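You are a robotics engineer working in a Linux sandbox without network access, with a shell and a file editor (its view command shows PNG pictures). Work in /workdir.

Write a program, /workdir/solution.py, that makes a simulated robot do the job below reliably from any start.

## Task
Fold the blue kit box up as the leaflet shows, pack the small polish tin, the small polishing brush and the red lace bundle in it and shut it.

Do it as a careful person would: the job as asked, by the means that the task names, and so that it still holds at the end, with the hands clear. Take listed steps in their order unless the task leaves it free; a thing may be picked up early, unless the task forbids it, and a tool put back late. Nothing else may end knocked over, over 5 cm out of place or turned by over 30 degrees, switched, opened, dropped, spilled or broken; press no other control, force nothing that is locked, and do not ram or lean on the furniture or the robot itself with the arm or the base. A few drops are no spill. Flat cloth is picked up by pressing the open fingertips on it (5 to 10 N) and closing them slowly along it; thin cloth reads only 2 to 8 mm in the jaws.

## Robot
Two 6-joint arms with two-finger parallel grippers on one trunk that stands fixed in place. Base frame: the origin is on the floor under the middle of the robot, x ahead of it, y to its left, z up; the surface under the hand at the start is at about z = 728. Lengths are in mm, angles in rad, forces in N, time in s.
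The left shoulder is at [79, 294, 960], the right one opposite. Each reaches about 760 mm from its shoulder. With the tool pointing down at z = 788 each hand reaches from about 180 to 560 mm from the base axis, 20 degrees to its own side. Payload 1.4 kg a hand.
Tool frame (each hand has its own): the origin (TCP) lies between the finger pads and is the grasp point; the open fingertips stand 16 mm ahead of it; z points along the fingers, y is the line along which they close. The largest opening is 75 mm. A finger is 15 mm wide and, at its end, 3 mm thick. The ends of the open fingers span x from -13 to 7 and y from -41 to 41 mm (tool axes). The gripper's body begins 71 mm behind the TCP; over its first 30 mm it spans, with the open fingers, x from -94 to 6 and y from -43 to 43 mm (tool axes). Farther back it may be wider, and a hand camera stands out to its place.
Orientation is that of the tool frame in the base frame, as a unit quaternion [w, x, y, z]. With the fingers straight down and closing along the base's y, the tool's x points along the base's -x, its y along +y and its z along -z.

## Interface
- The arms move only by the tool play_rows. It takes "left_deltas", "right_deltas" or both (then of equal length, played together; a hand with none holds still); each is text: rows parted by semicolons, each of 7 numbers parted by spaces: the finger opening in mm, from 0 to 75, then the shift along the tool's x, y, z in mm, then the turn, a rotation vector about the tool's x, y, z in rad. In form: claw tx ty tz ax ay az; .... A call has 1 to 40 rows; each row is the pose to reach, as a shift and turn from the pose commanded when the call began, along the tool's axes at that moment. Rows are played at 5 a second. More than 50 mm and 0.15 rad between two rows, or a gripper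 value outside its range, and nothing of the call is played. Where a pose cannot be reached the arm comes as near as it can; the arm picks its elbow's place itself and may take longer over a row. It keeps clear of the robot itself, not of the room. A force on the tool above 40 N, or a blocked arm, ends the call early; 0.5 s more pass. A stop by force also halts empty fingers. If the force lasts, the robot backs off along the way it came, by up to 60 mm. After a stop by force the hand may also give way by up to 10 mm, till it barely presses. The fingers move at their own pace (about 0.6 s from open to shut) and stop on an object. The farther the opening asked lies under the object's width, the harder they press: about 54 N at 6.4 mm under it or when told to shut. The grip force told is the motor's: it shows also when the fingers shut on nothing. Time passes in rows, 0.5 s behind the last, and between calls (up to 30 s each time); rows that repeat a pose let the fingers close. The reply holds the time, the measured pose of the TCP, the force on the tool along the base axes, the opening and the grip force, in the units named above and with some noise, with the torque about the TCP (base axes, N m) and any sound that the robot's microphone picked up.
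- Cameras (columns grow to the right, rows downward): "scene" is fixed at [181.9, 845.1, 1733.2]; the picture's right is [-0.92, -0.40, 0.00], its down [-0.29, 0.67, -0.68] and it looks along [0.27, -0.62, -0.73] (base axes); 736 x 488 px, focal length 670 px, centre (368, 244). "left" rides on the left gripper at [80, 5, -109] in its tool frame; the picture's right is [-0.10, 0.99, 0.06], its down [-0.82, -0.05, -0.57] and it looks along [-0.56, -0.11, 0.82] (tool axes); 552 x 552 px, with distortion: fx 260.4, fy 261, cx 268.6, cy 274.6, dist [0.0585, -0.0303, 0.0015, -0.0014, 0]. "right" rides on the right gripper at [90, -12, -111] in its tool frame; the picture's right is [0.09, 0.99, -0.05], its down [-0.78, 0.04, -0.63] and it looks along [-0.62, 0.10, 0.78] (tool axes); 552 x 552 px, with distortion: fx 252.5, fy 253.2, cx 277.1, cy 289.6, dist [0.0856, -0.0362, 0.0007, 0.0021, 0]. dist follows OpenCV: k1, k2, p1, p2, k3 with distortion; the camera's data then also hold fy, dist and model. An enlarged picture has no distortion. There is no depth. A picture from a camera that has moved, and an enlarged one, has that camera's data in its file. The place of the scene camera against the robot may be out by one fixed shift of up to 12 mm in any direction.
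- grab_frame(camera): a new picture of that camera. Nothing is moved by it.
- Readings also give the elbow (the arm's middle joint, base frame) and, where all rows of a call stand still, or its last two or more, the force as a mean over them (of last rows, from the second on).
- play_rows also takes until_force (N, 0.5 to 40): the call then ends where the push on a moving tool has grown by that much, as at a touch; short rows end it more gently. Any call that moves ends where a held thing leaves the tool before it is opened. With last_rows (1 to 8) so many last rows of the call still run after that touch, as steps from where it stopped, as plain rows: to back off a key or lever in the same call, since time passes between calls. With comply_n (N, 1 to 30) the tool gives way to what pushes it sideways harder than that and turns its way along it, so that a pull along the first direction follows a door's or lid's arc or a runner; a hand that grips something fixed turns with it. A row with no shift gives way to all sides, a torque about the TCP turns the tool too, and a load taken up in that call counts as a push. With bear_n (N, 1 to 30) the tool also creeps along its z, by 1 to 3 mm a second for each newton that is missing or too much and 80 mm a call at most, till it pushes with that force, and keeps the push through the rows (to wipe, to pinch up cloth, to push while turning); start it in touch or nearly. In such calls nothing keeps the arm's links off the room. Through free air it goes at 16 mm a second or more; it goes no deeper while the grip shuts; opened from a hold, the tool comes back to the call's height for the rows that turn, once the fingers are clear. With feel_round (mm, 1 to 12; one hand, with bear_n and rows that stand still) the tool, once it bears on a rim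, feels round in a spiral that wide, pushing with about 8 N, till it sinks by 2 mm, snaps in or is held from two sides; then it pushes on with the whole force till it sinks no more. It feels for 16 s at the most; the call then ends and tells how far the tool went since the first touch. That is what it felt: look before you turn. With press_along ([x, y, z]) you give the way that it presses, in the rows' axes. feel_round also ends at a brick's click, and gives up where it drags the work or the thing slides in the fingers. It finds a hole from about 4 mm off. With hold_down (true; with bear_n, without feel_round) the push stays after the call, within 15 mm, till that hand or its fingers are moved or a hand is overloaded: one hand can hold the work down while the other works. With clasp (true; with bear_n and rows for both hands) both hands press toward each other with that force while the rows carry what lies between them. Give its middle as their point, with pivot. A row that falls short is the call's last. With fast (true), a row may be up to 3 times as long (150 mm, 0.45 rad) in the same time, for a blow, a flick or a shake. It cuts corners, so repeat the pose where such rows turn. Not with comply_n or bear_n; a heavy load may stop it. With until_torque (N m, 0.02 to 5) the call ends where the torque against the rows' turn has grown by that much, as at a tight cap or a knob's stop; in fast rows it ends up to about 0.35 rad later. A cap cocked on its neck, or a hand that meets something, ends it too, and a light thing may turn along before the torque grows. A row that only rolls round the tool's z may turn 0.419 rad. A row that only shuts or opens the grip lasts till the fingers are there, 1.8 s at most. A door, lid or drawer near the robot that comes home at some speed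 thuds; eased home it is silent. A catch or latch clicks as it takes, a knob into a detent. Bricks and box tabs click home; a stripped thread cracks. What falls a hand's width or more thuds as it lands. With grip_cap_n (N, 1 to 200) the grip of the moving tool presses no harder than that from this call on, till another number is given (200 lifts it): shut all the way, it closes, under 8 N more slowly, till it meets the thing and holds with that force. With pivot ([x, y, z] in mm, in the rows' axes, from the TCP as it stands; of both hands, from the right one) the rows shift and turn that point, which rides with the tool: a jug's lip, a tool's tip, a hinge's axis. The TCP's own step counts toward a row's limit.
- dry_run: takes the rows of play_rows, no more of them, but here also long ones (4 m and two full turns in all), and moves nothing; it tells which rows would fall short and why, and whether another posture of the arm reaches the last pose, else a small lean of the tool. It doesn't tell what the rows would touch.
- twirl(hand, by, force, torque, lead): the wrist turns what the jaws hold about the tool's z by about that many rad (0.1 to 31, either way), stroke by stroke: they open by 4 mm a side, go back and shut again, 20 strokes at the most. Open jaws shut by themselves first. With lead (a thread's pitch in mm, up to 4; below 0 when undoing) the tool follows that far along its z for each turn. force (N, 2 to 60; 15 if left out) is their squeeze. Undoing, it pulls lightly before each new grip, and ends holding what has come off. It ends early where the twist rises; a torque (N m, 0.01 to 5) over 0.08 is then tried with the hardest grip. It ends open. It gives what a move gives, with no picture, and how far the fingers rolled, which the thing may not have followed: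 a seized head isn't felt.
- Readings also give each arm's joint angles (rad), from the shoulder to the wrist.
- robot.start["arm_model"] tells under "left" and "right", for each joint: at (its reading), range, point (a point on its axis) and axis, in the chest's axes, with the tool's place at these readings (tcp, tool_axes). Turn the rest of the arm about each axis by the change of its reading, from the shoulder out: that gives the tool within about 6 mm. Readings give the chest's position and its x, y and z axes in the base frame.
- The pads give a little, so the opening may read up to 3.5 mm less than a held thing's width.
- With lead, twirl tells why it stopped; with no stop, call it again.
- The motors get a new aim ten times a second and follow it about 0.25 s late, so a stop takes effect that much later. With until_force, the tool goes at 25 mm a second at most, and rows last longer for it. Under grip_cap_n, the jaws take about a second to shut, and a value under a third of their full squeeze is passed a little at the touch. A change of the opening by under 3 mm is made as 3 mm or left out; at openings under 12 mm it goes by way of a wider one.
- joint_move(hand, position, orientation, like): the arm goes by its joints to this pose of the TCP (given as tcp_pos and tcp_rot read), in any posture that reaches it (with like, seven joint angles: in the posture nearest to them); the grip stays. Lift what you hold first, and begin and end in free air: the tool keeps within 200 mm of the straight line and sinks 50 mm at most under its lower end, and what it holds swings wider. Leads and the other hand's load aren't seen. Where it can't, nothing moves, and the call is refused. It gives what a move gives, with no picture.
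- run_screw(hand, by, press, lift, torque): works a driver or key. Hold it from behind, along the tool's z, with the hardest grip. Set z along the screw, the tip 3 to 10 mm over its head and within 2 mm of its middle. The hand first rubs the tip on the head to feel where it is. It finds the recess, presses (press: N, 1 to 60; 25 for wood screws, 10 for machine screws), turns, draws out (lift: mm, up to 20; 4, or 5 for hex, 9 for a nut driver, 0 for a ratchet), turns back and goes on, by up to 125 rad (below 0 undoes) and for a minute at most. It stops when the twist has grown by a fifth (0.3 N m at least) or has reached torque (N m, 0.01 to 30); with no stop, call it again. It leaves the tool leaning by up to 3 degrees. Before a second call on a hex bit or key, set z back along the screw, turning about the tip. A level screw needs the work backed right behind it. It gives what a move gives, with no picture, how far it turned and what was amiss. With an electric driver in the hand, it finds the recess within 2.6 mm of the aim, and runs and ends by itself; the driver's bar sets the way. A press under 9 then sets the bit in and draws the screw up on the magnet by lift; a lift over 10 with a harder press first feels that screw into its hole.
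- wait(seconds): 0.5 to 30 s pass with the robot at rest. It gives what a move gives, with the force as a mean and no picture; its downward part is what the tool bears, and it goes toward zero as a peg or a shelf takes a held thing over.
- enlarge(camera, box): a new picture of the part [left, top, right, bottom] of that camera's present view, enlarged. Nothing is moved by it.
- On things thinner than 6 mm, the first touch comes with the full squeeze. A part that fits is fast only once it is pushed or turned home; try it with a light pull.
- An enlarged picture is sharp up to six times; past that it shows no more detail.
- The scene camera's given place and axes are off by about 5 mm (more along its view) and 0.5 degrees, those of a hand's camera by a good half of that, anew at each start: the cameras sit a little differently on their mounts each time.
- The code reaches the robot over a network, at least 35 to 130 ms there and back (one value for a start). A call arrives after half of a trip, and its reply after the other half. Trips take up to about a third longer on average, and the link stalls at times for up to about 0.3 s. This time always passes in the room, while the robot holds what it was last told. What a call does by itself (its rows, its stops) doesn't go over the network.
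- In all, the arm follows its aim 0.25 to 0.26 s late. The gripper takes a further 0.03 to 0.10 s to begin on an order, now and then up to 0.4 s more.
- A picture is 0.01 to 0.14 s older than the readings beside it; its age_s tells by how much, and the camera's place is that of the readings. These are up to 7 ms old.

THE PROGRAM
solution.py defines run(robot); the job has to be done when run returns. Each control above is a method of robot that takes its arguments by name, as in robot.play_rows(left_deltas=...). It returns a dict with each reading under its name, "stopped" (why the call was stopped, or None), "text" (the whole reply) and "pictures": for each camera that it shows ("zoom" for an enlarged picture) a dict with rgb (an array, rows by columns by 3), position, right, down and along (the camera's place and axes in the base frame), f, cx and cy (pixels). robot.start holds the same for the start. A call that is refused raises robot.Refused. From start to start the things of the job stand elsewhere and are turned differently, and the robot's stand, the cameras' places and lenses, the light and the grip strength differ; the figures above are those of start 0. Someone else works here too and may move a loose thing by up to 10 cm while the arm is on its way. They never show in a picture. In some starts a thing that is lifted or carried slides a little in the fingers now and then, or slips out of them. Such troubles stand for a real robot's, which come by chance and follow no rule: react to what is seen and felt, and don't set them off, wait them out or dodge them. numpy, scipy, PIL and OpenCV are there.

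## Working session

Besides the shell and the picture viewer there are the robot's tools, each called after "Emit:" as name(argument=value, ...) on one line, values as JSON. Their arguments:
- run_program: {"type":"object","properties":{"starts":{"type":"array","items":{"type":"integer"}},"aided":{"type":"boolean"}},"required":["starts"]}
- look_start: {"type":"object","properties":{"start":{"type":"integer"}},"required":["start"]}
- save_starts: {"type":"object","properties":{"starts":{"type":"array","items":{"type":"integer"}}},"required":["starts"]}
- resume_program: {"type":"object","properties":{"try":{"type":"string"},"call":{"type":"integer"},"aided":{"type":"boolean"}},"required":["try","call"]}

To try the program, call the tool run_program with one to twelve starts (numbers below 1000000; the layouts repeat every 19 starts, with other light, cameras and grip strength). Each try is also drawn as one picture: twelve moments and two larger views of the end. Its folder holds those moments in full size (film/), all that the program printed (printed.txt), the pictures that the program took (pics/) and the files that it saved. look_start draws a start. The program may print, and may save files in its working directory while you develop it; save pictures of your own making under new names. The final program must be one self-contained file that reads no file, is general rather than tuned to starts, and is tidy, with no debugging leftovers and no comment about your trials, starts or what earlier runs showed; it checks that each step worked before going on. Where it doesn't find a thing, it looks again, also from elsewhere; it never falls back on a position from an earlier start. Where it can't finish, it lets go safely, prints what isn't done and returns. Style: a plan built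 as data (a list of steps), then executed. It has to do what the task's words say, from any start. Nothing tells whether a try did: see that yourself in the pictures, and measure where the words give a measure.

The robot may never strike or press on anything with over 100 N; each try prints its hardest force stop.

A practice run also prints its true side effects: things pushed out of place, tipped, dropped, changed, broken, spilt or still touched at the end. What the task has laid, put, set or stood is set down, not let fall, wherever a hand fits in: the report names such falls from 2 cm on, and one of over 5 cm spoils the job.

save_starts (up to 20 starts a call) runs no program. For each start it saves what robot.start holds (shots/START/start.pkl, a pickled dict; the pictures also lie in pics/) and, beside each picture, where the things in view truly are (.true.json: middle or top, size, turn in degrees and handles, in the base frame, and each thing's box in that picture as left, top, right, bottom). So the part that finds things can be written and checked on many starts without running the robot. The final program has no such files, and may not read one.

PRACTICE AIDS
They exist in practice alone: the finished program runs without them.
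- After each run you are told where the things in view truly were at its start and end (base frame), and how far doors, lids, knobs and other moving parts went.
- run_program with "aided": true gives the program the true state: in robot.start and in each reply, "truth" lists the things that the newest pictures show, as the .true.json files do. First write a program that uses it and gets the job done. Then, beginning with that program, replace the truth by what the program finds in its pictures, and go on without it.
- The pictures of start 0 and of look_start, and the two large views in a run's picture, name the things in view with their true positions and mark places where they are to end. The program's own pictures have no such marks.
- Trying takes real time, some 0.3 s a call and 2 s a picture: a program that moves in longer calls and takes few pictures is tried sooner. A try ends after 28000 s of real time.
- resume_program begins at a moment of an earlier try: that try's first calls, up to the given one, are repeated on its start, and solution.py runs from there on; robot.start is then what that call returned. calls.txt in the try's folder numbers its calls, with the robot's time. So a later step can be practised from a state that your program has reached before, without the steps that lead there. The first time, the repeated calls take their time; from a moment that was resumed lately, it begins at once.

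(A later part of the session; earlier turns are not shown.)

```bash
cd /workdir; cat src/g_prepare.py src/h_fold.py
```

```text
# ------------------------------------------------------------ getting ready

GAUGING = [pose((130, 0, 120), aim(0, 0, 20)), pose((130, -40, 60), aim(10, 0, 90)), pose((100, 0, 80), aim(45, 20, 20)),
           pose((130, 150, 70), aim(45, -30, 40)), pose((110, 40, 100), aim(35, -50, 40)), pose((110, 30, 50), aim(20, -40, -10))]


def around(half):
    """Points all along a symmetric outline."""
    corners = np.array(symmetric(half), float)
    return np.concatenate([np.linspace(a, b, 1 + int(np.linalg.norm(b - a) / 20), endpoint=False)
                           for a, b in zip(corners, np.roll(corners, -1, 0))])


BLANK_ZONE = around([(92, -163), (141, -110), (141, 100), (129, 214), (77, 271)])
FINGER_ZONE = around([(92, -163), (165, -115), (165, 115), (129, 214), (77, 271)])
HAND_ZONE = around([(100, -170), (190, -125), (222, -15), (222, 95), (195, 235), (100, 275)])
RIM_SPOTS = vec((132, 178), (-118, 119), (-95, -134))      # a finger here turns the blank to the left


def survey(job):
    views = job.look_from(SURVEY, TABLE_FRAME)
    fit = find_blank(views, job.doubts, TABLE_FRAME.origin[2])
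    job.box, job.doubts = fit.box, {arm: fit.doubt(arm) for arm in job.doubts}
    job.places = find_things(views, job.box, {})
    seek(job, [SEARCH])
    job.table = TableMap(views, job.box, job.places)
    choose_stations(job)
    choose_turning_point(job)


def choose_stations(job):
    """Where the box is to stand for the sides, for the front wall and for the lid."""
    def overhang(origins, *half):
        return table.short(table.inland, origins[:, None] + TABLE_FRAME.spread(symmetric([*half])), 0)

    table, z = job.table, job.box.origin[2]
    origins = Grid((400, 10), vec(70, 70), 4).xy.reshape(-1, 2)
    cost = (np.linalg.norm(origins - (402, 10), axis=1) + 4 * overhang(origins, (40, -105)) + 10 * overhang(origins, (165, -15))
            + 20 * table.short(table.room, origins[:, None] + TABLE_FRAME.spread(FINGER_ZONE), 10))
    x, y = origins[cost.argmin()]
    nearer = np.array([(ahead, y) for ahead in np.arange(396, max(x, 400), 2)])
    lid = nearer[np.argmin(nearer[:, 0] + 10 * overhang(nearer, (95, -72))), 0]
    job.stations = {name: Box((ahead, y, z), -90) for name, ahead in (('sides', x), ('front', max(x, 402)), ('lid', lid))}


def way_through(start, turning_point, end):
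    """Poses of the blank as it slides to the turning point, turns there and slides on."""
    turn, via = wrap(end.yaw - start.yaw), vec(*turning_point, start.origin[2])
    return ([start.with_middle(middle, start.yaw) for middle in np.linspace(start.middle, via, 4)]
            + [start.with_middle(via, start.yaw + part) for part in np.linspace(0, turn, 2 + int(abs(turn) / 10))]
            + [start.with_middle(middle, end.yaw) for middle in np.linspace(via, end.middle, 4)])


def choose_turning_point(job):
    def cost(point):
        swept = np.concatenate([box.spread(BLANK_ZONE) for box in way_through(start, point, end)[1:]])
        return (30 * table.short(table.room, swept, 15) + 10 * table.short(table.inland, point[None], 90)
                + 5 * max(np.linalg.norm(point - (420, 0)) - 130, 0) + table.short(things, swept, 10)
                + np.hypot(np.linalg.norm(point - start.middle[:2]), np.linalg.norm(point - end.middle[:2])))

    table, start, end = job.table, job.box, job.stations['sides']
    things = table.away_from(job.outlines())
    job.turning_point = min(Grid((start.middle + end.middle) / 2, 120, 12).xy.reshape(-1, 2), key=cost)


def parking_places(job, thing, needed):
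    """For each hand, the best free places near the thing."""
    table, place = job.table, job.places[thing]
    others = table.away_from(job.outlines(thing))
    spots, found = Grid((440, 0), vec(190, 560), 8).xy.reshape(-1, 2), {hand: [] for hand in HANDS}
    for heading in place.heading + np.arange(0, 180, 30):
        outlines = spots[:, None] + Place(np.zeros(3), heading).outline(thing)
        cost = (np.linalg.norm(spots - place.at[:2], axis=1) + .2 * abs(wrap(2 * (heading - place.heading)))
                + 30 * table.short(needed, outlines, 12) + 30 * table.short(table.inland, outlines, 30)
                + 30 * table.short(np.minimum(table.room, others), outlines, 22) + 5 * table.short(table.headroom, outlines, 60))
        for hand, arm in job.arms.items():
            total = cost + 10 * np.maximum(np.abs(np.linalg.norm(spots - arm.foot[:2], axis=1) - 370) - 130, 0)
            found[hand].append((total.min(), spots[total.argmin()], heading))
    return {hand: [Place(vec(*spot, place.at[2]), heading + turn) for cost, spot, heading in sorted(options, key=lambda o: o[0])
                   for turn in (0, 180) if cost < min(o[0] for o in options) + 120] for hand, options in found.items()}


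def make_room(job, thing):
    """Sets the thing aside if it lies where the blank or the hands will pass."""
    seek(job)
    way = way_through(job.box, job.turning_point, job.stations['sides'])
    needed = job.table.away_from([box.spread(BLANK_ZONE) for box in way] + [box.spread(HAND_ZONE) for box in job.stations.values()])
    if job.table.short(needed, job.places[thing].outline(thing), 3):
        move_thing(job, thing, parking_places(job, thing, needed).get, LOW, 16)


def touching(job, hand, point, axes):
    axes = placed(TABLE_FRAME, hand, pose(Z, axes)).axes
    return job.arms[hand].eased(Goal(vec(*point[:2], job.box.origin[2]), axes, 0))


def stroke(job, hand, goals, press):
    """Draws the fingertips through the goals while they press down."""
    path = [goals[0], replace(goals[0], force=-press * Z)]
    for last, goal in zip(goals, goals[1:]):
        force = press * (.5 * unit(goal.tip - last.tip) - Z)
        path += [replace(last.towards(goal, .3), force=force), replace(goal, force=force)]
    job.rig.move({hand: path}, step=12, hold=3)
    arm = job.arms[hand]
    for _ in range(3):
        lag = (goals[-1].tip - arm.pose()[0]) * (1, 1, 0)
        if np.linalg.norm(lag) > 4:
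            job.rig.move({hand: [replace(arm.goal, tip=arm.goal.tip + limit(lag, 15))]}, step=6, hold=2)
    job.rig.move({hand: [replace(goals[-1], force=-.6 * press * Z), goals[-1], goals[-1].shifted(20 * Z)]})


def drag_blank(job, shift):
    """One hand presses on the floor and draws the blank along."""
    start = job.box.origin[:2]
    hand = LEFT if start[1] + shift[1] / 2 > 0 else RIGHT
    goals = [touching(job, hand, point, aim(10, 0, 30)) for point in (start, start + 1.08 * shift)]
    job.rig.travel({hand: goals[0].shifted(15 * Z), OTHER[hand]: placed(TABLE_FRAME, OTHER[hand], ASIDE)}, job.box.origin[2] + 70)
    stroke(job, hand, goals, 10)


def turn_blank(job, by):
    """One hand pins the blank's middle while the other pushes its rim round, as far as is easy."""
    box, options = job.box, []
    for hand, spot, share in product(HANDS, RIM_SPOTS, (1, .7, .4)):
        arm, pin = job.arms[hand], touching(job, OTHER[hand], box.middle, aim(35, 0, 30))
        points = np.array([box.with_middle(box.middle, box.yaw + turn).spread(spot * (np.sign(by), 1))
                           for turn in np.linspace(-4 * np.sign(by), share * by, 2 + int(abs(share * by) / 10))])
        goals = [touching(job, hand, point, aim(0, 0, 90)) for point in points]
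        room = min(clearance(arm.balls(goal), job.arms[OTHER[hand]].balls(pin)) for goal in goals)
        aside = (SIDE[hand] * (points[:, 1] - box.middle[1])).min()
        options.append((job.table.short(job.table.inland, points, 20) + max(map(arm.strain, goals)) + max(18 - room, 0)
                        - 10 * share - .08 * aside, hand, goals, pin))
    _, hand, goals, pin = min(options, key=lambda option: option[0])
    job.rig.travel({hand: goals[0].shifted(15 * Z), OTHER[hand]: pin.shifted(15 * Z)}, box.origin[2] + 70)
    job.hold_down(OTHER[hand], 8)
    stroke(job, hand, goals, 2.5)
    job.ease_off(OTHER[hand])


def find_blank_again(job):
    ahead = np.clip(job.box.middle[0] - 40, 330, 420)
    views = job.look_from([pose((140, ahead, 170), aim(0, 0, 15))], TABLE_FRAME)
    job.box = refit_box(match_silhouette(job.box, views, 170, range(-69, 70, 3))[0], views)


def bring_blank(job):
    """Draws the blank to where it has room to turn, turns it and draws it on to its station."""
    station = job.stations['sides']
    for _ in range(16):
        find_blank_again(job)
        turn = wrap(station.yaw - job.box.yaw)
        shift = (station.middle[:2] if abs(turn) < 15 else job.turning_point) - job.box.middle[:2]
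        if abs(turn) > 3 and (abs(turn) < 15 or np.linalg.norm(shift) < 30):
            turn_blank(job, np.clip(turn, -62, 62))
        elif np.linalg.norm(shift) > 7:
            drag_blank(job, limit(shift, 140))
        else:
            return
    raise Failed('the flat box does not follow the hands')


def gauge(job):
    """Learns from pictures of the blank, and by touching it, where the fingertips truly are."""
    fit = fit_blank(job.box, job.look_from(GAUGING, job.box, 50), job.doubts, 3)
    job.travel(both(pose((120, 0, 15), aim())), 50)
    job.move(both([pose((120, 0, 0), aim()), pose((120, 0, 0), aim(), 0, -3 * Z)]), step=5, hold=3)
    for arm in job.arms.values():
        fit.touch(arm, CARD - .3)
    job.doubts = {arm: fit.doubt(arm) for arm in job.doubts}
    job.move(both([pose((120, 0, CARD), aim()), pose((120, 0, 25), aim())]))


# ------------------------------------------------------------------ folding

def pry_side(job, hand):
    """Presses the backs of the fingers on the side's cut edge and raises it, so that it stays ajar."""
    def on_edge(angle, inward, upward, out=45):
        return pose(SIDE_HINGE.at(angle, out - .35 * inward, -1.5), aim(-angle / 2), 0,
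                    SIDE_HINGE.axes(angle) @ (-inward, upward, 0), FINGER_BACK)

    job.move({hand: [on_edge(0, 0, 0, 52), on_edge(0, 0, -3, 50)]}, step=5)
    job.move({hand: [on_edge(0, 4, -3), on_edge(0, 10, -4)]}, step=4, hold=2)
    job.move({hand: [on_edge(angle, 10, min(.24 * angle, 4.9)) for angle in range(0, 45, 7)]}, step=8, hold=0)
    for _ in range(3):
        if np.hypot(*(job.where(hand, FINGER_BACK) - SIDE_HINGE.point)[::2]) < 35:
            return
        job.move({hand: [on_edge(42, 10, 4.9)]}, hold=0)
    job.move({hand: [on_edge(30, 7, 2.5), on_edge(18, 2, 0), on_edge(18, 0, 0, 55)]}, step=5)


def fold_side(job, hand):
    """Pries the side ajar, wedges a finger under it and folds it well past upright, since it springs back."""
    def wedge(point, force=(0, 0, 0), lean=45):
        return pose(point, aim(lean), 30, force, (0, -15, 0))

    def folding(angle, out, ahead=0, force=0):
        return pose(SIDE_HINGE.at(angle, out, ahead), aim(np.clip(170 - angle, 15, 45)), 0,
                    SIDE_HINGE.axes(angle)[:, 1] * force, FINGER_BACK)

    helper = OTHER[hand]
    job.travel({helper: pose((30, 0, 20), aim(25, 0, 90), 20), hand: pose((150, 0, 25), aim())})
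    job.hold_down(helper, 28)
    if job.box.angles[hand + ' side'] < 14:
        pry_side(job, hand)
    job.move({hand: [wedge((150, 0, 40), lean=20), wedge((150, 0, 8))]}, turn=.12)
    job.move({hand: [wedge((148, 0, 2), (0, 0, -.5)), wedge((130, 0, 2), (-1, 0, -.5))]}, step=5)
    push = Push(job, hand)
    for angle in 12, 30, 50, 70, 90:
        axes = SIDE_HINGE.axes(angle)
        push.to(wedge(SIDE_HINGE.at(angle, 33, -1.5), 5 * axes[:, 1]), (-2, -1, -1), (2, 14, 1), axes)
    job.move({hand: [wedge((112, 0, 32), (-1, 0, 0)), wedge((128, 0, 22)), wedge((150, 0, 25)),
                     pose((145, 0, 18), aim(45)), pose((130, 0, 18), aim(45))]}, step=8)
    push = Push(job, hand)
    for angle in 45, 70, 90, 110, 128, 138, 149, 149, 149, 149, 149:
        push.to(folding(angle, 36, -1.5, angle / 35 if angle < 130 else 9), (-2, -1, -1), (2, 12, 1), SIDE_HINGE.axes(angle))
    job.rig.wait(5)
    job.move({hand: [folding(angle, 38) for angle in range(136, 60, -12)]}, step=5)
    job.ease_off(helper)


def fold_ear(job, hand, end):
    """Sweeps an ear in over the floor, pushing low down so that the side stays upright."""
    way = 1 if end == 'back' else -1
    hinge, helper = Hinge((96.5, 63.2 * way, 0), Z * way, Y * way), OTHER[hand]

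    def on_ear(angle, out, height, force=1, facing=None):
        facing = angle if facing is None else facing
        axes = aim(np.interp(facing, (50, 110), (30, 12)), 0, np.clip(90 + way * (facing - 90), 10, 100 if way > 0 else 130))
        return pose(hinge.at(angle, out) + height * Z, axes, 0, force * hinge.axes(angle)[:, 1])

    job.travel({helper: pose((55, 0, 20), aim(22, 0, 10)), hand: pose((125, 106 * way, 12), on_ear(0, 0, 0).axes)}, 70)
    job.hold_down(helper, 20)
    for part in ([(-15, 45, 12), (10, 45, 12), (35, 45, 12)], [(55, 43, 14)], [(75, 40, 18)], [(95, 37, 22)],
                 [(115, 37, 22), (136, 38, 20)]):
        job.move({hand: [on_ear(*spot) for spot in part]}, step=6)
    job.rig.wait(3)
    job.move({hand: [on_ear(angle, 42, 20, 0, 136) for angle in (115, 90, 70, 50)]}, step=8)
    job.ease_off(helper)


def grip_sides(job, grip):
    """Takes a side wall in each hand."""
    job.travel(both(replace(grip.drawn_back(45), gap=36)))
    job.move(both([replace(grip, gap=36)]), step=10)
    job.move(both([grip]), hold=4)
    job.expect_card(HANDS)


def release_sides(job, grip):
    job.move(both([replace(grip, gap=30)]), hold=3)
    job.move(both([replace(grip.drawn_back(50), gap=30)]))


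def carry_tray(job, station):
    """Lifts the tray a little by its sides and sets it on its station."""
    station, grip = job.stations[station], pose((98, 0, 22), aim(12, -90))
    if job.box.is_near(station, 10, 4):
        return
    grip_sides(job, grip)
    job.move(both([grip.shifted(3 * Z)]))
    job.box = Box((*station.origin[:2], job.box.origin[2]), station.yaw, job.box.angles)
    job.move(both([grip.shifted(3 * Z), grip]), step=8, turn=.04, hold=3)
    release_sides(job, grip)
    job.look({})


def rock(job, hinge, grip, by):
    """Rocks the tray over a crease, so that the table bends the panel beyond it."""
    grip_sides(job, grip)
    job.move(both([replace(hinge.swing(grip, -angle), force=-min(angle / 8, 3) * Z) for angle in np.linspace(0, by, 6)]))
    job.rig.wait(3)
    job.move(both([hinge.swing(grip, -angle) for angle in np.linspace(by, 0, 7)]))
    release_sides(job, grip)


def start_front_wall(job):
    rock(job, FRONT_HINGE, pose((98, -20, 20), aim(15, 90)), 46)


def start_back_wall(job):
    rock(job, BACK_HINGE, pose((98, -12, 20), aim(37, -90)), 46)


def lock_front_wall(job, hand):
    """Raises the front wall, rolls its inner wall over the ears, squeezes both and presses the tabs home."""
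    def on_inner_wall(angle):
        top = FRONT_HINGE.at(90, 45, 0, -25) + 7 * FRONT_HINGE.axes(90 + min(90, .6 * angle))[:, 0]
        return top + FRONT_HINGE.axes(90 + angle) @ (31, -2.5, 0)

    helper, axes, pressing = OTHER[hand], aim(18, 0, 90), aim(28, 0, 20)
    job.travel({helper: pose((45, 15, 20), pressing), hand: pose((25, -166, 20), axes)}, 70)
    job.hold_down(helper, 28)
    for angles in (22, 35, 50), (65, 80), (95,):
        push = Push(job, hand)
        for angle in angles:
            way = FRONT_HINGE.axes(angle)
            push.to(pose(FRONT_HINGE.at(angle, 93) + (25, -4, -14), axes, 0, 3 * way[:, 1]), (-2, -1, -1), (2, 7, 1), way)
    for angle in range(30, 166, 15):
        point = on_inner_wall(angle)
        gap = 0 if angle < 40 else min(56, point[1] + 84)
        job.move({hand: [pose(point - Y * gap / 2, axes, gap, 7 * FRONT_HINGE.axes(90 + angle)[:, 1])]}, step=6)
    job.move({hand: [pose((25, -63, 16), axes, 5)]}, hold=5)
    job.ease_off(helper)
    job.travel({helper: pose((55, -60, 55), pressing)}, 65)
    clicks = job.rig.clicks
    for press in 30, 32, 34:
        job.move({hand: [pose((25, -63, 16), axes, 8)]}, hold=5)
        job.move({helper: [pose((55, -60, 48), pressing)]}, hold=2)
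        job.move({helper: [pose((55, -60, 48), pressing, 0, -press * Z)]}, hold=5)
        job.move({hand: [pose((25, -63, 16), axes, 40)]}, hold=3)
        job.ease_off(helper)
        if job.rig.clicks >= clicks + 2:
            break
    job.move({hand: [pose((25, -63, 70), axes, 40)]})


def start_wings(job):
    """Takes a lid wing in each hand and turns them up, one after the other."""
    def on_wing(angle, gap=0, off=(0, 0, 0)):
        return BACK_HINGE.swing(pose(WING_HINGE.at(angle, 20) + off - 2 * Y, aim(90 - angle) @ rot(Y, -12), gap), slope)

    slope = job.box.angles['back wall']
    job.travel(both(on_wing(35, 50, (25, 0, -8))))
    job.move(both([on_wing(35, 50, (-8, 0, -12))]), step=10)
    job.move(both([on_wing(35, 30, (-3, 0, -9)), on_wing(35, 15, (0, 0, -4)), on_wing(35)]), hold=4)
    job.expect_card(HANDS)
    for right, left in ((60, 80, 105), (35, 35, 35)), ((85, 65, 55, 55), (55, 75, 90, 105)):
        job.move({RIGHT: [*map(on_wing, right)], LEFT: [*map(on_wing, left)]}, hold=6)
    job.move({RIGHT: [on_wing(57)], LEFT: [on_wing(80), on_wing(57)]})
    job.move(both([on_wing(57, 14)]), hold=3)
    job.move(both([on_wing(57, 14, (22, 0, 34))]))


def fold_wing(job, hand):
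    """Presses the lid on the table and folds a wing almost flat on it; it springs back to upright."""
    def facing(angle):
        return rot(X, 22) @ aim(np.clip(170 - angle, 20, 52))

    helper, holding, slope = OTHER[hand], aim(42, -30, 90), job.box.angles['back wall']
    way_down = [pose(BACK_HINGE.at(angle, 70, off, 25), holding) for angle, off in ((slope, 15), (slope / 2, 1.5), (0, 1.5))]
    job.travel({helper: way_down[0], hand: pose((144, 180, 50), facing(0))})
    job.move({helper: way_down[1:]}, step=6)
    job.hold_down(helper, 16)
    job.move({hand: [pose((135, 180, 15), facing(0)), pose((118, 180, 15), facing(0))]}, step=8, hold=2)
    push, reached = Push(job, hand), 50
    for _ in range(16):
        angle = min(reached + 20, 153)
        axes, force = WING_HINGE.axes(angle), (angle - 45) / 16
        push.to(pose(WING_HINGE.at(angle, 27.5, .37 * force - 1.5), facing(angle), 0, force * axes[:, 1], FINGER_BACK),
                (-1, 0, 0), (1, force + 8, 0), axes, hold=2)
        x, _, z = job.where(hand, FINGER_BACK) - WING_HINGE.at(angle, 0, .37 * force - 1.5)
        reached = np.degrees(np.arctan2(z, x)) % 360
        if reached > 148:
            break
    job.rig.wait(3)
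    job.move({hand: [pose(WING_HINGE.at(angle, 30), facing(angle)) for angle in range(150, 50, -15)]}, step=5)
    job.move({hand: [pose((144, 180, 40), facing(0))]})
    job.move({helper: way_down[::-1]}, step=6)


def on_lid(back, lid, goal):
    """A goal told from the lid's crease as if the lid stood upright, at these angles of back wall and lid."""
    turn = rot(X, back + lid - 90)
    return Goal(BACK_HINGE.at(back, 45) + turn @ goal.tip, turn @ goal.axes, goal.gap, turn @ goal.force)


def raise_back_and_fold_flap(job, hand):
    """Forks the flap, swings back wall and lid upright, then grips the flap and turns it in."""
    def forking(angle):
        return rot(Z, np.interp(angle, (20, 80), (-25, 0))) @ aim(55, 0, np.interp(angle, (20, 90), (10, 90)))

    def under_flap(angle, along, force=0):
        return pose(BACK_HINGE.at(angle, 186, -1.5, along), forking(angle), 50, force * BACK_HINGE.axes(angle)[:, 1], (0, -25, 0))

    def on_flap(back, lid, flap, gap=0):
        return on_lid(back, lid, pose((30, 0, 123) + 14 * rot(X, flap) @ Z, rot(X, flap) @ forking(90), gap))

    helper, low = OTHER[hand], job.box.angles['back wall'] - 6.5
    job.travel({helper: pose((45, -22, 20), aim(28, -40, 70)), hand: under_flap(low, 140)}, 100)
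    job.hold_down(helper, 24)
    job.move({hand: [under_flap(low, 64)]}, step=10)
    job.move({hand: [under_flap(angle, np.interp(angle, (35, 80), (60, 30)), 1.5) for angle in np.linspace(low + 11, 96, 6)]})
    job.move({hand: [on_lid(90, 8, pose((30, -12, 137), forking(90), 26)), on_flap(90, 8, 0)]}, hold=6)
    job.expect_card([hand])
    job.move({hand: [on_flap(75, 0, 40), on_flap(60, 0, 80), on_flap(42, 0, 116)]}, hold=2)
    job.rig.wait(2.5)
    job.move({hand: [on_flap(47, 0, 66)]})
    job.move({hand: [on_flap(47, 0, 66, 16)]}, hold=3)
    job.move({hand: [on_flap(47, 0, 66, 16).drawn_back(100)]})
    job.ease_off(helper)
```

```bash
cd /workdir; cat src/i_shut.py src/z_plan.py dev/hook.py dev/mk.py dev/lg.sh dev/ed.py
```

```text
# ----------------------------------------------------------------- shutting

FAR_TIP, NEAR_TIP = (4, -20, 0), (4, 20, 0)
WALL_GRIP = pose((79, -63.2, 41.5), aim(57, 0, 90), 2)


def lower_lid(job, hand):
    """One hand holds the front wall while the other swings the lid over, till the wings are in."""
    def behind_lid(back, lid, off=0, force=(0, 0, 0), aside=0):
        total = back + lid
        toward = np.interp(total, (50, 90), (-20, 0))
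        spot = on_lid(back, lid, pose((np.interp(total, (50, 85), (55, 0)) + aside, 2 + off, 98), UPRIGHT)).tip
        return pose(spot, aim(55, toward, toward + np.interp(total, (90, 136, 158), (0, 40, 64))), 40, force, FAR_TIP)

    helper, rest = OTHER[hand], (job.box.angles['back wall'], job.box.angles['lid'])
    job.travel({helper: replace(WALL_GRIP.shifted(22 * Z), gap=28), hand: behind_lid(*rest, 28, aside=75)}, 100)
    job.move({helper: [replace(WALL_GRIP, gap=28)]}, step=10, hold=3)
    job.move({helper: [WALL_GRIP]}, hold=4)
    job.expect_card([helper], 3 * CARD)
    job.move({hand: [behind_lid(*rest, 28)], helper: [replace(WALL_GRIP, force=-8 * Z)]}, step=10)
    push = BracedPush(job, hand)
    job.move({hand: [behind_lid(55, 8, 14, (0, -.7, .3)), behind_lid(70, 10, 5, (0, -1.2, 0))]}, step=10, hold=2)
    job.move({hand: [behind_lid(85, 13, 0, (0, -1.7, 0))]}, step=10, hold=2)
    for lid, y, z in (26, -1.7, -.7), (39, -1.4, -1.5), (50, -1, -2), (60, -.7, -2.2), (68, -.5, -2.2):
        for _ in range(2):
            push.to(behind_lid(88, lid, 0, (0, y, z)), (-1, -3, -4), (1, 0, 1))


def shut_lid(job, hand):
    """One finger bears on the lid while the other pushes the flap in; the other hand backs the box up."""
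    def rolled(by):
        return rot(X, np.interp(by, (0, 30), (0, 18))) @ aim(55, 0, np.interp(by, (-22, 0, 30), (64, 90, 105)))

    def backing(point, force=(0, 0, 0)):
        return pose(point, aim(20), 70, force, (4, -35, 0))

    helper = OTHER[hand]
    lower_lid(job, hand)
    crease = Hinge((0, 72, 48), -X, -Y)
    out = np.linalg.norm((job.where(hand, FAR_TIP) - crease.point)[1:])
    push = BracedPush(job, hand)
    for by in -8, 4, 4:
        push.to(pose(crease.at(20.6, out), rolled(by), 40, -2.2 * Z, FAR_TIP), (-.5, -.3, -5), (.5, .5, 0))
    opened = replace(WALL_GRIP, gap=20)
    job.move({helper: [WALL_GRIP, opened]}, hold=2)
    job.move({helper: [opened.shifted(vec(25, 0, 20)), pose((140, -50, 75), opened.axes, 20), pose((135, 85, 70), aim(30, 0, 30), 50),
                       backing((35, 84, 50)), backing((35, 80, 8))]}, turn=.12)
    job.move({helper: [backing((35, 75, 2)), backing((35, 75, 0), -8 * Z)]}, step=5)
    push = BracedPush(job, hand)
    for y, z, by, force in (-53, 79, 10, 2), (-47, 76, 16, 4), (-44, 73, 22, 5.5), (-44, 67, 25, 5.5), (-45, 61, 28, 5.5), (-46, 56, 28, 5.5):
        for _ in range(2):
            push.to(pose((0, y, z), rolled(by), 40, (0, force, -2.5), NEAR_TIP), (-1, 0, -6), (1, 12, 0))
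    spot = job.where(hand, FAR_TIP)
    job.move({hand: [pose(spot, rolled(by), 40, -2 * Z, FAR_TIP) for by in (20, 0, -15)],
              helper: [backing((35, 75, 0), -8 * Z)]}, step=6, hold=2)
    push = BracedPush(job, hand)
    for z in 60, 60, 53, 53, 49, 49:
        push.to(pose((0, spot[1] - 3, z), rolled(-15), 40, -2 * Z, FAR_TIP), (-.5, -.3, -8), (.5, .5, 0))
    job.rig.wait(4)
    job.ease_off(hand)
    job.move({helper: [backing((35, 75, 0)), backing((35, 88, 10)), backing((60, 90, 90))]})


# ----------------------------------------------------------------- the plan

@dataclass
class Step:
    name: str
    action: callable
    arguments: tuple = ()
    creases: dict = field(default_factory=dict)     # the least, the likely and the greatest angle after the step
    tries: int = 3


FOLDING_ORDER = RIGHT, LEFT
PLAN = [
    Step('look over the table', survey),
    *[Step(f'set the {thing.name} out of the way', make_room, (thing,), tries=5) for thing in THINGS],
    Step('bring the flat box in front of the robot', bring_blank),
    Step('gauge the hands against the box', gauge),
    *[Step(f'fold the {hand} side up', fold_side, (hand,),
           {hand + ' side': (70, 82, 105), hand + ' front ear': (-60, -13, 60), hand + ' back ear': (-60, -13, 60)}, tries=5)
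      for hand in FOLDING_ORDER],
    *[Step(f'fold the {hand} {end} ear in', fold_ear, (hand, end), {f'{hand} {end} ear': (72, 87, 115)})
      for hand in FOLDING_ORDER for end in ('front', 'back')],
    Step('loosen the back wall', start_back_wall, (), {'back wall': (12, 18, 50)}),
    Step('move the tray to where the front wall can be worked', carry_tray, ('front',)),
    Step('loosen the front wall', start_front_wall, (), {'front wall': (13, 21, 60)}),
    Step('roll the front wall over and lock it', lock_front_wall, (RIGHT,),
         {'front wall': (82, 89.5, 98), 'wall top': (60, 84, 110), 'inner wall': (75, 95, 120)}),
    Step('move the tray to where the lid can be worked', carry_tray, ('lid',)),
    Step('loosen the lid wings', start_wings, (), {hand + ' wing': (35, 54, 125) for hand in HANDS}),
    *[Step(f'fold the {hand} lid wing in', fold_wing, (hand,), {hand + ' wing': (87, 96, 125)}) for hand in FOLDING_ORDER],
    Step('raise the back wall and fold the flap in', raise_back_and_fold_flap, (RIGHT,),
         {'back wall': (25, 41, 70), 'lid': (-15, 2, 30), 'flap': (48, 63, 100)}),
    *[Step(f'pack the {thing.name}', pack, (thing,), tries=6) for thing in (TIN, BRUSH, LACES)],
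    Step('shut the lid', shut_lid, (RIGHT,), {'back wall': (80, 88, 96), 'lid': (85, 92, 102), 'flap': (70, 88, 110)}),
]


def check_creases(job, step):
    job.look({crease: likely for crease, (_, likely, _) in step.creases.items()})
    for crease, (least, _, greatest) in step.creases.items():
        if not least <= job.box.angles[crease] <= greatest:
            raise Failed(f'the {crease} stands at {job.box.angles[crease]:.0f} degrees')


def succeeds(job, step, action, *arguments):
    try:
        action(job, *arguments)
        return True
    except (Failed, job.rig.robot.Refused) as trouble:
        print(f'{step.name}: {trouble}')
        job.let_go()
        return False


def attempt(job, step):
    """Folding steps are judged by the angles that they leave; the other steps check themselves."""
    for _ in range(step.tries):
        done = succeeds(job, step, step.action, *step.arguments)
        if succeeds(job, step, check_creases, step) if step.creases else done:
            return True
    return False


def execute(job, steps):
    for index, step in enumerate(steps):
        if not attempt(job, step):
            print('Not done:', '; '.join(left.name for left in steps[index:]))
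            return
    print('The box is folded, packed and shut.')


def run(robot):
    execute(Job(robot), PLAN)

# ---- dev hook
import pickle,base64,io,types,sys,time
np.set_printoptions(precision=1,suppress=True,linewidth=200)
SHORT=lambda n:''.join(w[0] for w in n.split())
TNAME=lambda c:'blue kit box '+c.replace('wing','lid wing').replace('flap','lid flap')
NAMES={'polish tin':'small polish tin','polishing brush':'small polishing brush','lace bundle':'red lace bundle'}
class D: pass
def L(*a): print(*a,file=D.log,flush=True)
def print(*a,_p=print,**k):
    _p(*a,**k)
    if 'file' not in k: L(*a)
class Count:
    def __init__(s,r): s.r=r; s.n=0; s.start=r.start; s.Refused=r.Refused; s.truth={}; s.note(r.start); s.clock=0
    def note(s,r):
        s.seen={t['name']:t for t in r.get('truth') or []}; s.truth.update(s.seen); s.clock=r.get('clock',s.__dict__.get('clock'))
        for l in r.get('text','').split('\n'):
            if 'heard' in l or 'stopped' in l or 'out of reach' in l: L('  >>',l[:260])
        return r
    def __getattr__(s,k):
        def f(**kw): s.n+=1; return s.note(getattr(s.r,k)(**kw))
        return f
class P(pickle.Pickler):
    def persistent_id(s,o):
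        if isinstance(o,Count): return 'robot'
        if isinstance(o,(type,types.FunctionType)) and globals().get(o.__name__) is o: return o.__name__
        if isinstance(o,Thing): return [k for k in ('TIN','BRUSH','LACES') if globals()[k] is o][0]
class U(pickle.Unpickler):
    def persistent_load(s,k): return D.robot if k=='robot' else globals()[k]
def dumps(o):
    import zlib
    f=io.BytesIO(); P(f,4).dump(o); return zlib.compress(f.getvalue())
def true_box(job):
    T=D.robot.truth; b=T.get('blue kit box')
    if not b: return None
    yaw=b['yaw']; ax=D.robot.seen.get('blue kit box front wall',{}).get('axis')
    if ax: yaw+=wrap(np.degrees(np.arctan2(ax[1],ax[0]))+180-yaw)
    return Box((*b['centre'][:2],b['foot_top_z'][0]),yaw,{c:T.get(TNAME(c),{}).get('now',0) for c in CREASES})
def compare(job,tag=''):
    t=true_box(job); b=job.box
    if b is None: return
    if t is None: return L('  fit',tag,b.origin,'%.1f'%b.yaw,' '.join('%s=%.0f'%(SHORT(c),b.angles[c]) for c in CREASES if abs(b.angles[c])>2))
    L('  fit',tag,t.origin,'%.1f'%t.yaw,'err',b.origin-t.origin,'%.1f'%wrap(b.yaw-t.yaw),' '.join('%s=%.0f'%(SHORT(c),t.angles[c])+('(%+.0f)'%(b.angles[c]-t.angles[c]) if abs(b.angles[c]-t.angles[c])>2.5 else '') for c in CREASES if abs(t.angles[c])>2 or abs(b.angles[c])>2.5))
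def wrapm(cls,name):
    def deco(f):
        old=getattr(cls,name); setattr(cls,name,lambda s,*a,**k:f(old,s,*a,**k))
    return deco
@wrapm(Rig,'move')
def _(old,rig,paths,*a,**k):
    job=D.job; fr=sys._getframe(2); who=[]
    while fr and fr.f_code.co_name not in('succeeds','attempt','run'):
        if fr.f_code.co_name not in('move','go','to','<lambda>','_'): who.append(fr.f_code.co_name[:9])
        fr=fr.f_back
    fine=subdivide({h:a.goal for h,a in rig.arms.items()},paths,20,.1); B={h:[rig.arms[h].balls(g) for g in fine[h]] for h in fine}; n=len(next(iter(B.values()))); warn=''
    bc=min(body_clearance(b) for h in B for b in B[h]); ac=min(clearance(*[B[h][i] if h in B else rig.arms[h].balls(rig.arms[h].goal) for h in HANDS]) for i in range(n))
    if bc<3: warn+=' !!body%.0f'%bc
    if ac<0: warn+=' !!arms%.0f'%ac
    for h in fine:
        q=np.array([rig.arms[h].solve(g) for g in fine[h]]); ex=np.maximum(q-JOINT_HIGH,JOINT_LOW-q).max(0)
        if ex.max()>0: warn+=' !!%sJ%d+%.2f'%(h[0],ex.argmax()+1,ex.max())
    try: old(rig,paths,*a,**k)
    finally:
        s=''
        if job.box is not None:
            for h in paths:
                a=rig.arms[h]; r=lambda v:','.join('%.0f'%x for x in v)
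                s+=' %s(%s lag %s%s g%.1f)'%(h[0],r(job.where(h)),r(job.local(h,a.goal.tip-a.pose()[0])),' F '+r(job.local(h,a.goal.force)) if a.goal.force.any() else '',a.gap)
        t=true_box(job)
        if t:
            s+=''.join(' %s=%.0f'%(SHORT(c),t.angles[c]) for c in CREASES if abs(t.angles[c]-D.last.angles[c])>1.5)
            for c in CREASES:
                if abs(t.angles[c]-D.last.angles[c])>1.5: D.last.angles[c]=t.angles[c]
            if np.linalg.norm((t.origin-D.last.origin)[:2])>1.5 or abs(t.yaw-D.last.yaw)>1: s+=' box%.0f,%.0f,%.1f'%(*t.origin[:2],t.yaw); D.last.origin,D.last.yaw=t.origin,t.yaw
        L('   ',D.robot.n,who[0] if who else '',s.replace('-0,','0,').replace('-0 ','0 ')+warn)
@wrapm(View,'__init__')
def _(old,v,pic,arm,other):
    old(v,pic,arm,other); v.n=D.robot.n
    D.shots[D.robot.n]=(arm.name,{k:x for k,x in pic.items() if k!='rgb'},{a.name:(a.joints,a.sense,a.gap,a.error) for a in (arm,other)},dict(D.robot.truth),dict(D.robot.seen),D.k,D.job.box and (D.job.box.origin.copy(),D.job.box.yaw,dict(D.job.box.angles)))
    pickle.dump(D.shots,open('shots.pkl','wb'))
@wrapm(Job,'look')
def _(old,job,expected):
    D.looks[D.robot.n]=expected; pickle.dump(D.looks,open('looks.pkl','wb'))
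    r=old(job,expected); compare(job,D.robot.n); t=true_box(job)
    if CHEAT and t: job.box=Box((*t.origin[:2]+job.__dict__.setdefault('off',job.box.origin[:2]-t.origin[:2]),job.box.origin[2]),t.yaw+job.__dict__.setdefault('offy',job.box.yaw-t.yaw),t.angles)
    return r
_attempt=attempt
def attempt(job,step):
    D.job=job; D.k=k=PLAN.index(step); L('##',k,step.name,'t=%.0f'%D.robot.clock,'cpu %.0f'%time.process_time())
    if k>=STOP: raise StopIteration
    r=_attempt(job,step); compare(job,'end')
    open(f'ck{k+1}_{D.robot.n}.pkl','wb').write(dumps(job)); return r
def run(robot):
    import zlib
    D.log=open('log.txt','w'); D.robot=robot=Count(robot); D.last=Box((0,0,0),0); D.shots={}; D.looks={}; k=0
    if STATE: job=U(io.BytesIO(zlib.decompress(base64.b64decode(STATE)))).load(); robot.n,k=STATE_AT
    else: job=Job(robot)
    try: execute(job,PLAN[k:])
    except StopIteration: pass
    L('## end t=%.0f'%robot.clock,'calls',robot.n)
_find_thing=find_thing
def find_thing(thing,views,grid,z,*a):
    p=_find_thing(thing,views,grid,z,*a); t=D.robot.truth.get(NAMES[thing.name])
    L('  find',thing.name,len(views),p and (p.at[:2],int(p.heading)),t and (t['centre'],t['yaw']),p and t and (p.at-t['centre'])[:2]); return p
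"""mk.py [extra dev files] [@run:step] [:stop] [final] -> solution.py from src/*.py (+ hook.py unless 'final')"""
import sys,base64,glob,re
src=''.join(open(f).read() for f in sorted(glob.glob('/workdir/src/[a-z]_*.py'))); st='\nSTATE=None\n'; stop=99
for a in sys.argv[1:]:
    if a[0]=='@':
        r,k=a[1:].split(':'); r,_,n=r.partition('.'); d=glob.glob(f'/workdir/runs/{int(r):03d}_*'+(f'start{n}' if n else ''))[0]; f=glob.glob(f'{d}/ck{k}_*.pkl')[0]; n=int(re.findall(r'_(\d+)\.pkl',f)[0])
        st=f'\nSTATE={base64.b64encode(open(f,"rb").read())!r}\nSTATE_AT=({n},{k})\n'; print('resume',d.split('/')[-1],'call',n)
    elif a[0]==':': stop=int(a[1:])
    elif a=='cheat': pass
    elif a!='final': src+=open(f'/workdir/dev/{a}.py').read()
if 'final' not in sys.argv: src+=open('/workdir/dev/hook.py').read()+st+f'STOP={stop}\nCHEAT={"cheat" in sys.argv}\n'
open('/workdir/solution.py','w').write(src); compile(src,'s','exec')
#!/bin/bash
# lg.sh run [from [to]] : summary or detailed log of steps
r=${1%%.*}; n=; [[ $1 == *.* ]] && n=start${1##*.}
f=$(ls -d /workdir/runs/$(printf %03d $r)_*$n | head -1)/log.txt
if [ -z "$2" ]; then echo "== $f"; awk '/^##/{s=$2; next} /fit [0-9]/{ if ($0 ~ /\([+-][0-9][0-9]|\([+-][6-9]/) print s, $0; next} /fit end/{e=$0; next} /^    [0-9]/{ if ($0 ~ /!!/) {match($0,/!!.*/); print s, $1, $2, substr($0,RSTART)}; next} {print s, $0} END{print e}' $f | cut -c1-200
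else awk -v a=$2 -v b=${3:-$2} '/^##/{s=$2+0} s>=a&&s<=b&&!/fit end/' $f | cut -c1-190; fi
import re,os
os.chdir('/workdir')
def sub(f,a,b,n=1):
    s=open(f).read(); assert a in s,(f,a); open(f,'w').write(s.replace(a,b) if n==0 else s.replace(a,b,n))
def between(f,a,b,new):
    s=open(f).read(); i=s.index(a); j=s.index(b,i) if b else len(s); open(f,'w').write(s[:i]+new+s[j:])
A,B,C,D,E,F,G,H,I,P=['src/'+f for f in sorted(os.listdir('src')) if f.endswith('.py')]
```

```bash
cd /workdir; dev/lg.sh 62.3 4 4 | head -40; cat dev/t12.py dev/t13.py; cat dev/lib.py
```

```text
## 4 bring the flat box in front of the robot t=55 cpu 14
    27 travel  l(-27,66,168 lag 1,1,2 g0.0) r(299,-1,170 lag -1,0,0 g0.0)
    30 travel  l(144,165,13 lag -4,4,2 g0.0) r(0,51,13 lag 0,3,2 g0.0)
    31 hold_down  r(2,53,2 lag -2,1,1 F 0,0,-8 g0.0)
    32 stroke  l(93,214,-1 lag 6,-8,1 F -1,1,-2 g0.0)
    33 stroke  l(100,203,-4 lag 5,-5,4 F -1,1,-2 g0.0)
    34 stroke  l(96,211,22 lag 3,-5,-2 g0.0)
    35 ease_off  r(2,50,9 lag -2,4,9 g0.0)
    36 travel  l(-25,67,169 lag 0,0,0 g0.0) r(296,0,172 lag 1,1,-2 g0.0)
    39 travel  l(144,163,12 lag -3,5,3 g0.0) r(3,50,13 lag -3,4,2 g0.0)
    40 hold_down  r(3,49,1 lag -3,5,2 F 0,0,-8 g0.0)
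    41 stroke  l(93,212,-2 lag 6,-6,2 F -1,1,-2 g0.0)
    42 stroke  l(100,203,-5 lag 5,-4,5 F -1,1,-2 g0.0)
    43 stroke  l(97,208,22 lag 2,-2,-2 g0.0)
    44 ease_off  r(3,49,7 lag -3,5,11 g0.0)
    45 travel  l(-27,65,170 lag 2,2,0 g0.0) r(298,-2,169 lag -2,3,0 g0.0)
    48 travel  l(142,168,11 lag -1,1,4 g0.0) r(2,53,11 lag -2,1,4 g0.0)
    49 hold_down  r(2,54,2 lag -2,0,1 F 0,0,-8 g0.0)
    50 stroke  l(93,211,-1 lag 6,-6,1 F -1,1,-2 g0.0)
    51 stroke  l(98,204,-5 lag 7,-4,5 F -1,1,-2 g0.0)
    52 stroke  l(96,210,22 lag 2,-4,-2 g0.0)
    53 ease_off  r(1,54,12 lag -1,0,6 g0.0) box260,157,-74.3
    54 travel  l(-28,65,170 lag 2,2,-1 g0.0) r(298,3,167 lag 0,-2,3 g0.0)
    57 travel  l(142,165,12 lag -2,3,3 g0.0) r(3,53,16 lag -3,1,-1 g0.0)
    58 hold_down  r(4,53,2 lag -4,1,1 F 0,0,-8 g0.0)
    59 stroke  l(94,214,0 lag 5,-8,0 F -1,1,-2 g0.0)
    60 stroke  l(99,203,-4 lag 5,-5,4 F -1,1,-2 g0.0)
    61 stroke  l(97,209,23 lag 2,-4,-3 g0.0)
    62 ease_off  r(5,49,7 lag -5,5,11 g0.0)
    63 travel  l(-28,66,173 lag 2,1,-3 g0.0) r(299,0,169 lag -1,0,1 g0.0)
    66 travel  l(144,165,12 lag -3,3,3 g0.0) r(2,54,13 lag -2,0,2 g0.0)
    67 hold_down  r(3,53,2 lag -3,1,1 F 0,0,-8 g0.0)
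    68 stroke  l(94,214,-1 lag 5,-9,1 F -1,1,-2 g0.0)
    69 stroke  l(100,202,-3 lag 3,-5,3 F -1,1,-2 g0.0)
    70 stroke  l(97,209,23 lag 2,-3,-3 g0.0)
    71 ease_off  r(3,53,12 lag -3,1,6 g0.0)
    72 travel  l(-27,68,171 lag 0,-1,-1 g0.0) r(299,1,170 lag -1,-1,0 g0.0)
    75 travel  l(141,168,12 lag -1,1,3 g0.0) r(1,53,13 lag -1,1,2 g0.0)
    76 hold_down  r(1,52,2 lag -1,2,1 F 0,0,-8 g0.0)
    77 stroke  l(92,214,-1 lag 7,-8,1 F -1,1,-2 g0.0)
exec(open('/workdir/dev/lib.py').read())
TNAME=lambda c:'blue kit box '+c.replace('wing','lid wing').replace('flap','lid flap')
SHORT=lambda n:''.join(w[0] for w in n.split())
r=sys.argv[1]
S=run_shots(r); looks=pickle.load(open(rundir(r)+'/looks.pkl','rb')); N=sorted(looks); per=int(sys.argv[2])
def show(last,views,e):
    t=time.time()
    try: b=measure_box(last,views,e)
    except Failed as x: return str(x)
    due,met=support(b,views); T=views[0].T
    return '%.2f %.0fs'%(met/due,time.time()-t)+''.join(' %s=%.0f/%.0f'%(SHORT(c),b.angles[c],T[TNAME(c)]['now']) for c in CREASES if TNAME(c) in T and abs(b.angles[c]-T[TNAME(c)]['now'])>5)
for i,n in enumerate(N):
    if len(sys.argv)>3 and str(n) not in sys.argv[3:]: continue
    calls=[c for c in S if c>n][:per]; arms,views=run_views(r,calls); last=views[0].box
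    print(n,show(last,views,looks[n]),'| moved',show(Box(last.origin+(25,-30,0),last.yaw+14,last.angles),views,looks[n]),'| wrong',show(measure_box(last,views,looks[n]),views,looks[N[min(i+1,len(N)-1)]]),flush=True)
"""t13.py run call... : pictures of the look that ended at that call, with the fit drawn"""
exec(open('/workdir/dev/lib.py').read())
r=sys.argv[1]; S=run_shots(r); looks=pickle.load(open(rundir(r)+'/looks.pkl','rb')); ims=[]
for n in map(int,sys.argv[2:]):
    calls=[c for c in S if c<=n][-4:]; arms,views=run_views(r,calls); b=measure_box(views[0].box,views,looks[max(k for k in looks if k<n)]); ims.append(np.hstack([draw(b,v)[40:470] for v in views[:2]])); ims.append(np.hstack([draw(b,v)[40:470] for v in views[2:]]))
    print(support(b,views),{k:int(v) for k,v in b.angles.items()})
Image.fromarray(np.vstack(ims)).save('/workdir/pics/s.png')
"""offline: all of src/ in one namespace + helpers"""
import glob,pickle,json,time,sys
for f in sorted(glob.glob('/workdir/src/[a-y]_*.py')): exec(compile(open(f).read(),f,'exec'))
from util import sheet
np.set_printoptions(precision=1,suppress=True,linewidth=200)
STARTS=sorted(int(p.split('/')[-1]) for p in glob.glob('/workdir/shots/*'))
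def truth(n):
    out={}
    for m in [k for k in STARTS if k%19==n%19 and k!=n]+[n]:
        for f in glob.glob(f'/workdir/shots/{m}/pics/*.true.json'):
            T=json.load(open(f)); T=T if isinstance(T,list) else T.get('things',T); out.update({t['name']:t for t in T})
    return out
def start_views(n):
    s=pickle.load(open(f'/workdir/shots/{n}/start.pkl','rb')); arms={h:Arm(h,s) for h in HANDS}
    return arms,[View(s['pictures'][h],arms[h],arms[OTHER[h]]) for h in HANDS]
def draw(box,v,gain=1.0):
    im=np.clip(v.rgb*gain*(.6+.4*v.free[...,None])+(1-v.free[...,None])*[25,0,0],0,255).astype(np.uint8)
    p,o,_=box.edges(v); px=v.project(p); met=v.find_edges(px,o,2)[1]
    for q,m in zip(np.rint(px).astype(int),met): im[q[1],q[0]]=(0,255,0) if m else (255,0,0)
    return im
def start_fit(n):
    arms,views=start_views(n)
    box=match_silhouette(Box((420,0,728),0),views,300,range(0,360,6))[0]
    S={v:match_silhouette(box,[v],60,range(-12,13,3)) for v in views}
    good={v:s[0] for v,s in S.items() if s[1]>9000}
    fit=Fit(box,list(good),[300,300,8,60]+[.01]*14,{a:np.diag(ERROR_SPREAD**2) for a in arms.values()})
    fit.pull_to(good); fit.follow_edges((16,12,8,5,3,3)); return arms,views,box
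def true_in(box,n,name):
    T=truth(n); b=T['blue kit box']; t=T[name]; d=box.yaw-b['yaw']
    return box.origin+rot(Z,d)@(vec(*t['centre'])-b['centre'])*[1,1,0]+Z*t['size'][2],t['yaw']+d
NAMES={'tin':'small polish tin','brush':'small polishing brush','laces':'red lace bundle'}
def survey(n,run='051'):
    s=pickle.load(open(f'/workdir/shots/{n}/start.pkl','rb')); arms={h:Arm(h,s) for h in HANDS}; views=[]
    for h,pic,st in pickle.load(open(f'/workdir/runs/{run}_start{n}/survey.pkl','rb')):
        for k,a in arms.items(): a.joints,a.sense,a.gap=st[k]
        views.append(View(pic,arms[h],arms[OTHER[h]]))
    box=match_silhouette(Box((420,0,728),0),views,300,range(0,360,6))[0]
    S={v:match_silhouette(box,[v],60,range(-12,13,3)) for v in views}
    good={v:s[0] for v,s in S.items() if s[1]>9000}
    fit=Fit(box,list(good),[300,300,8,60]+[.01]*14,{a:np.diag(ERROR_SPREAD**2) for a in arms.values()})
    fit.pull_to(good); fit.follow_edges((16,12,8,5,3,3)); return arms,views,box
SURV=(97,100,106,113,117,129,130)
from PIL import Image
import io,zlib
def rundir(r):
    r,_,n=str(r).partition('.'); return glob.glob(f'/workdir/runs/{int(r):03d}_*'+(f'start{n}' if n else ''))[0]
def run_shots(r): return pickle.load(open(rundir(r)+'/shots.pkl','rb'))
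S0=pickle.load(open('/workdir/shots/0/start.pkl','rb'))
def run_views(r,calls,arms=None,errors=True):
    S=run_shots(r); arms=arms or {h:Arm(h,S0) for h in HANDS}; out=[]; F=sorted(glob.glob(rundir(r)+'/pics/*.png'),key=lambda f:int(f.split('/')[-1].split('_')[0]))
    for n in calls:
        h,pic,st,T,seen,k,box=S[n]
        for g,a in arms.items():
            a.joints,a.sense,a.gap,e=st[g]
            if errors: a.error=e
        f=[f for f in F if f.endswith(h+'.png') and np.abs(vec(*json.load(open(f[:-4]+'.json'))['position'])-pic['position']).max()<.051]
        f=min(f,key=lambda f:abs(int(f.split('/')[-1].split('_')[0])-n))
        v=View(dict(pic,rgb=np.array(Image.open(f).convert('RGB'))),arms[h],arms[OTHER[h]]); v.T,v.seen,v.box,v.n,v.file=T,seen,box and Box(*box),n,f; out.append(v)
    return arms,out
def step_calls(r,k): return [n for n,s in run_shots(r).items() if s[5]==k]
class U(pickle.Unpickler):
    def persistent_load(s,k): return None if k=='robot' else globals()[k]
def ck(r,k): return U(io.BytesIO(zlib.decompress(open(glob.glob(f'{rundir(r)}/ck{k}_*.pkl')[0],'rb').read()))).load()
```

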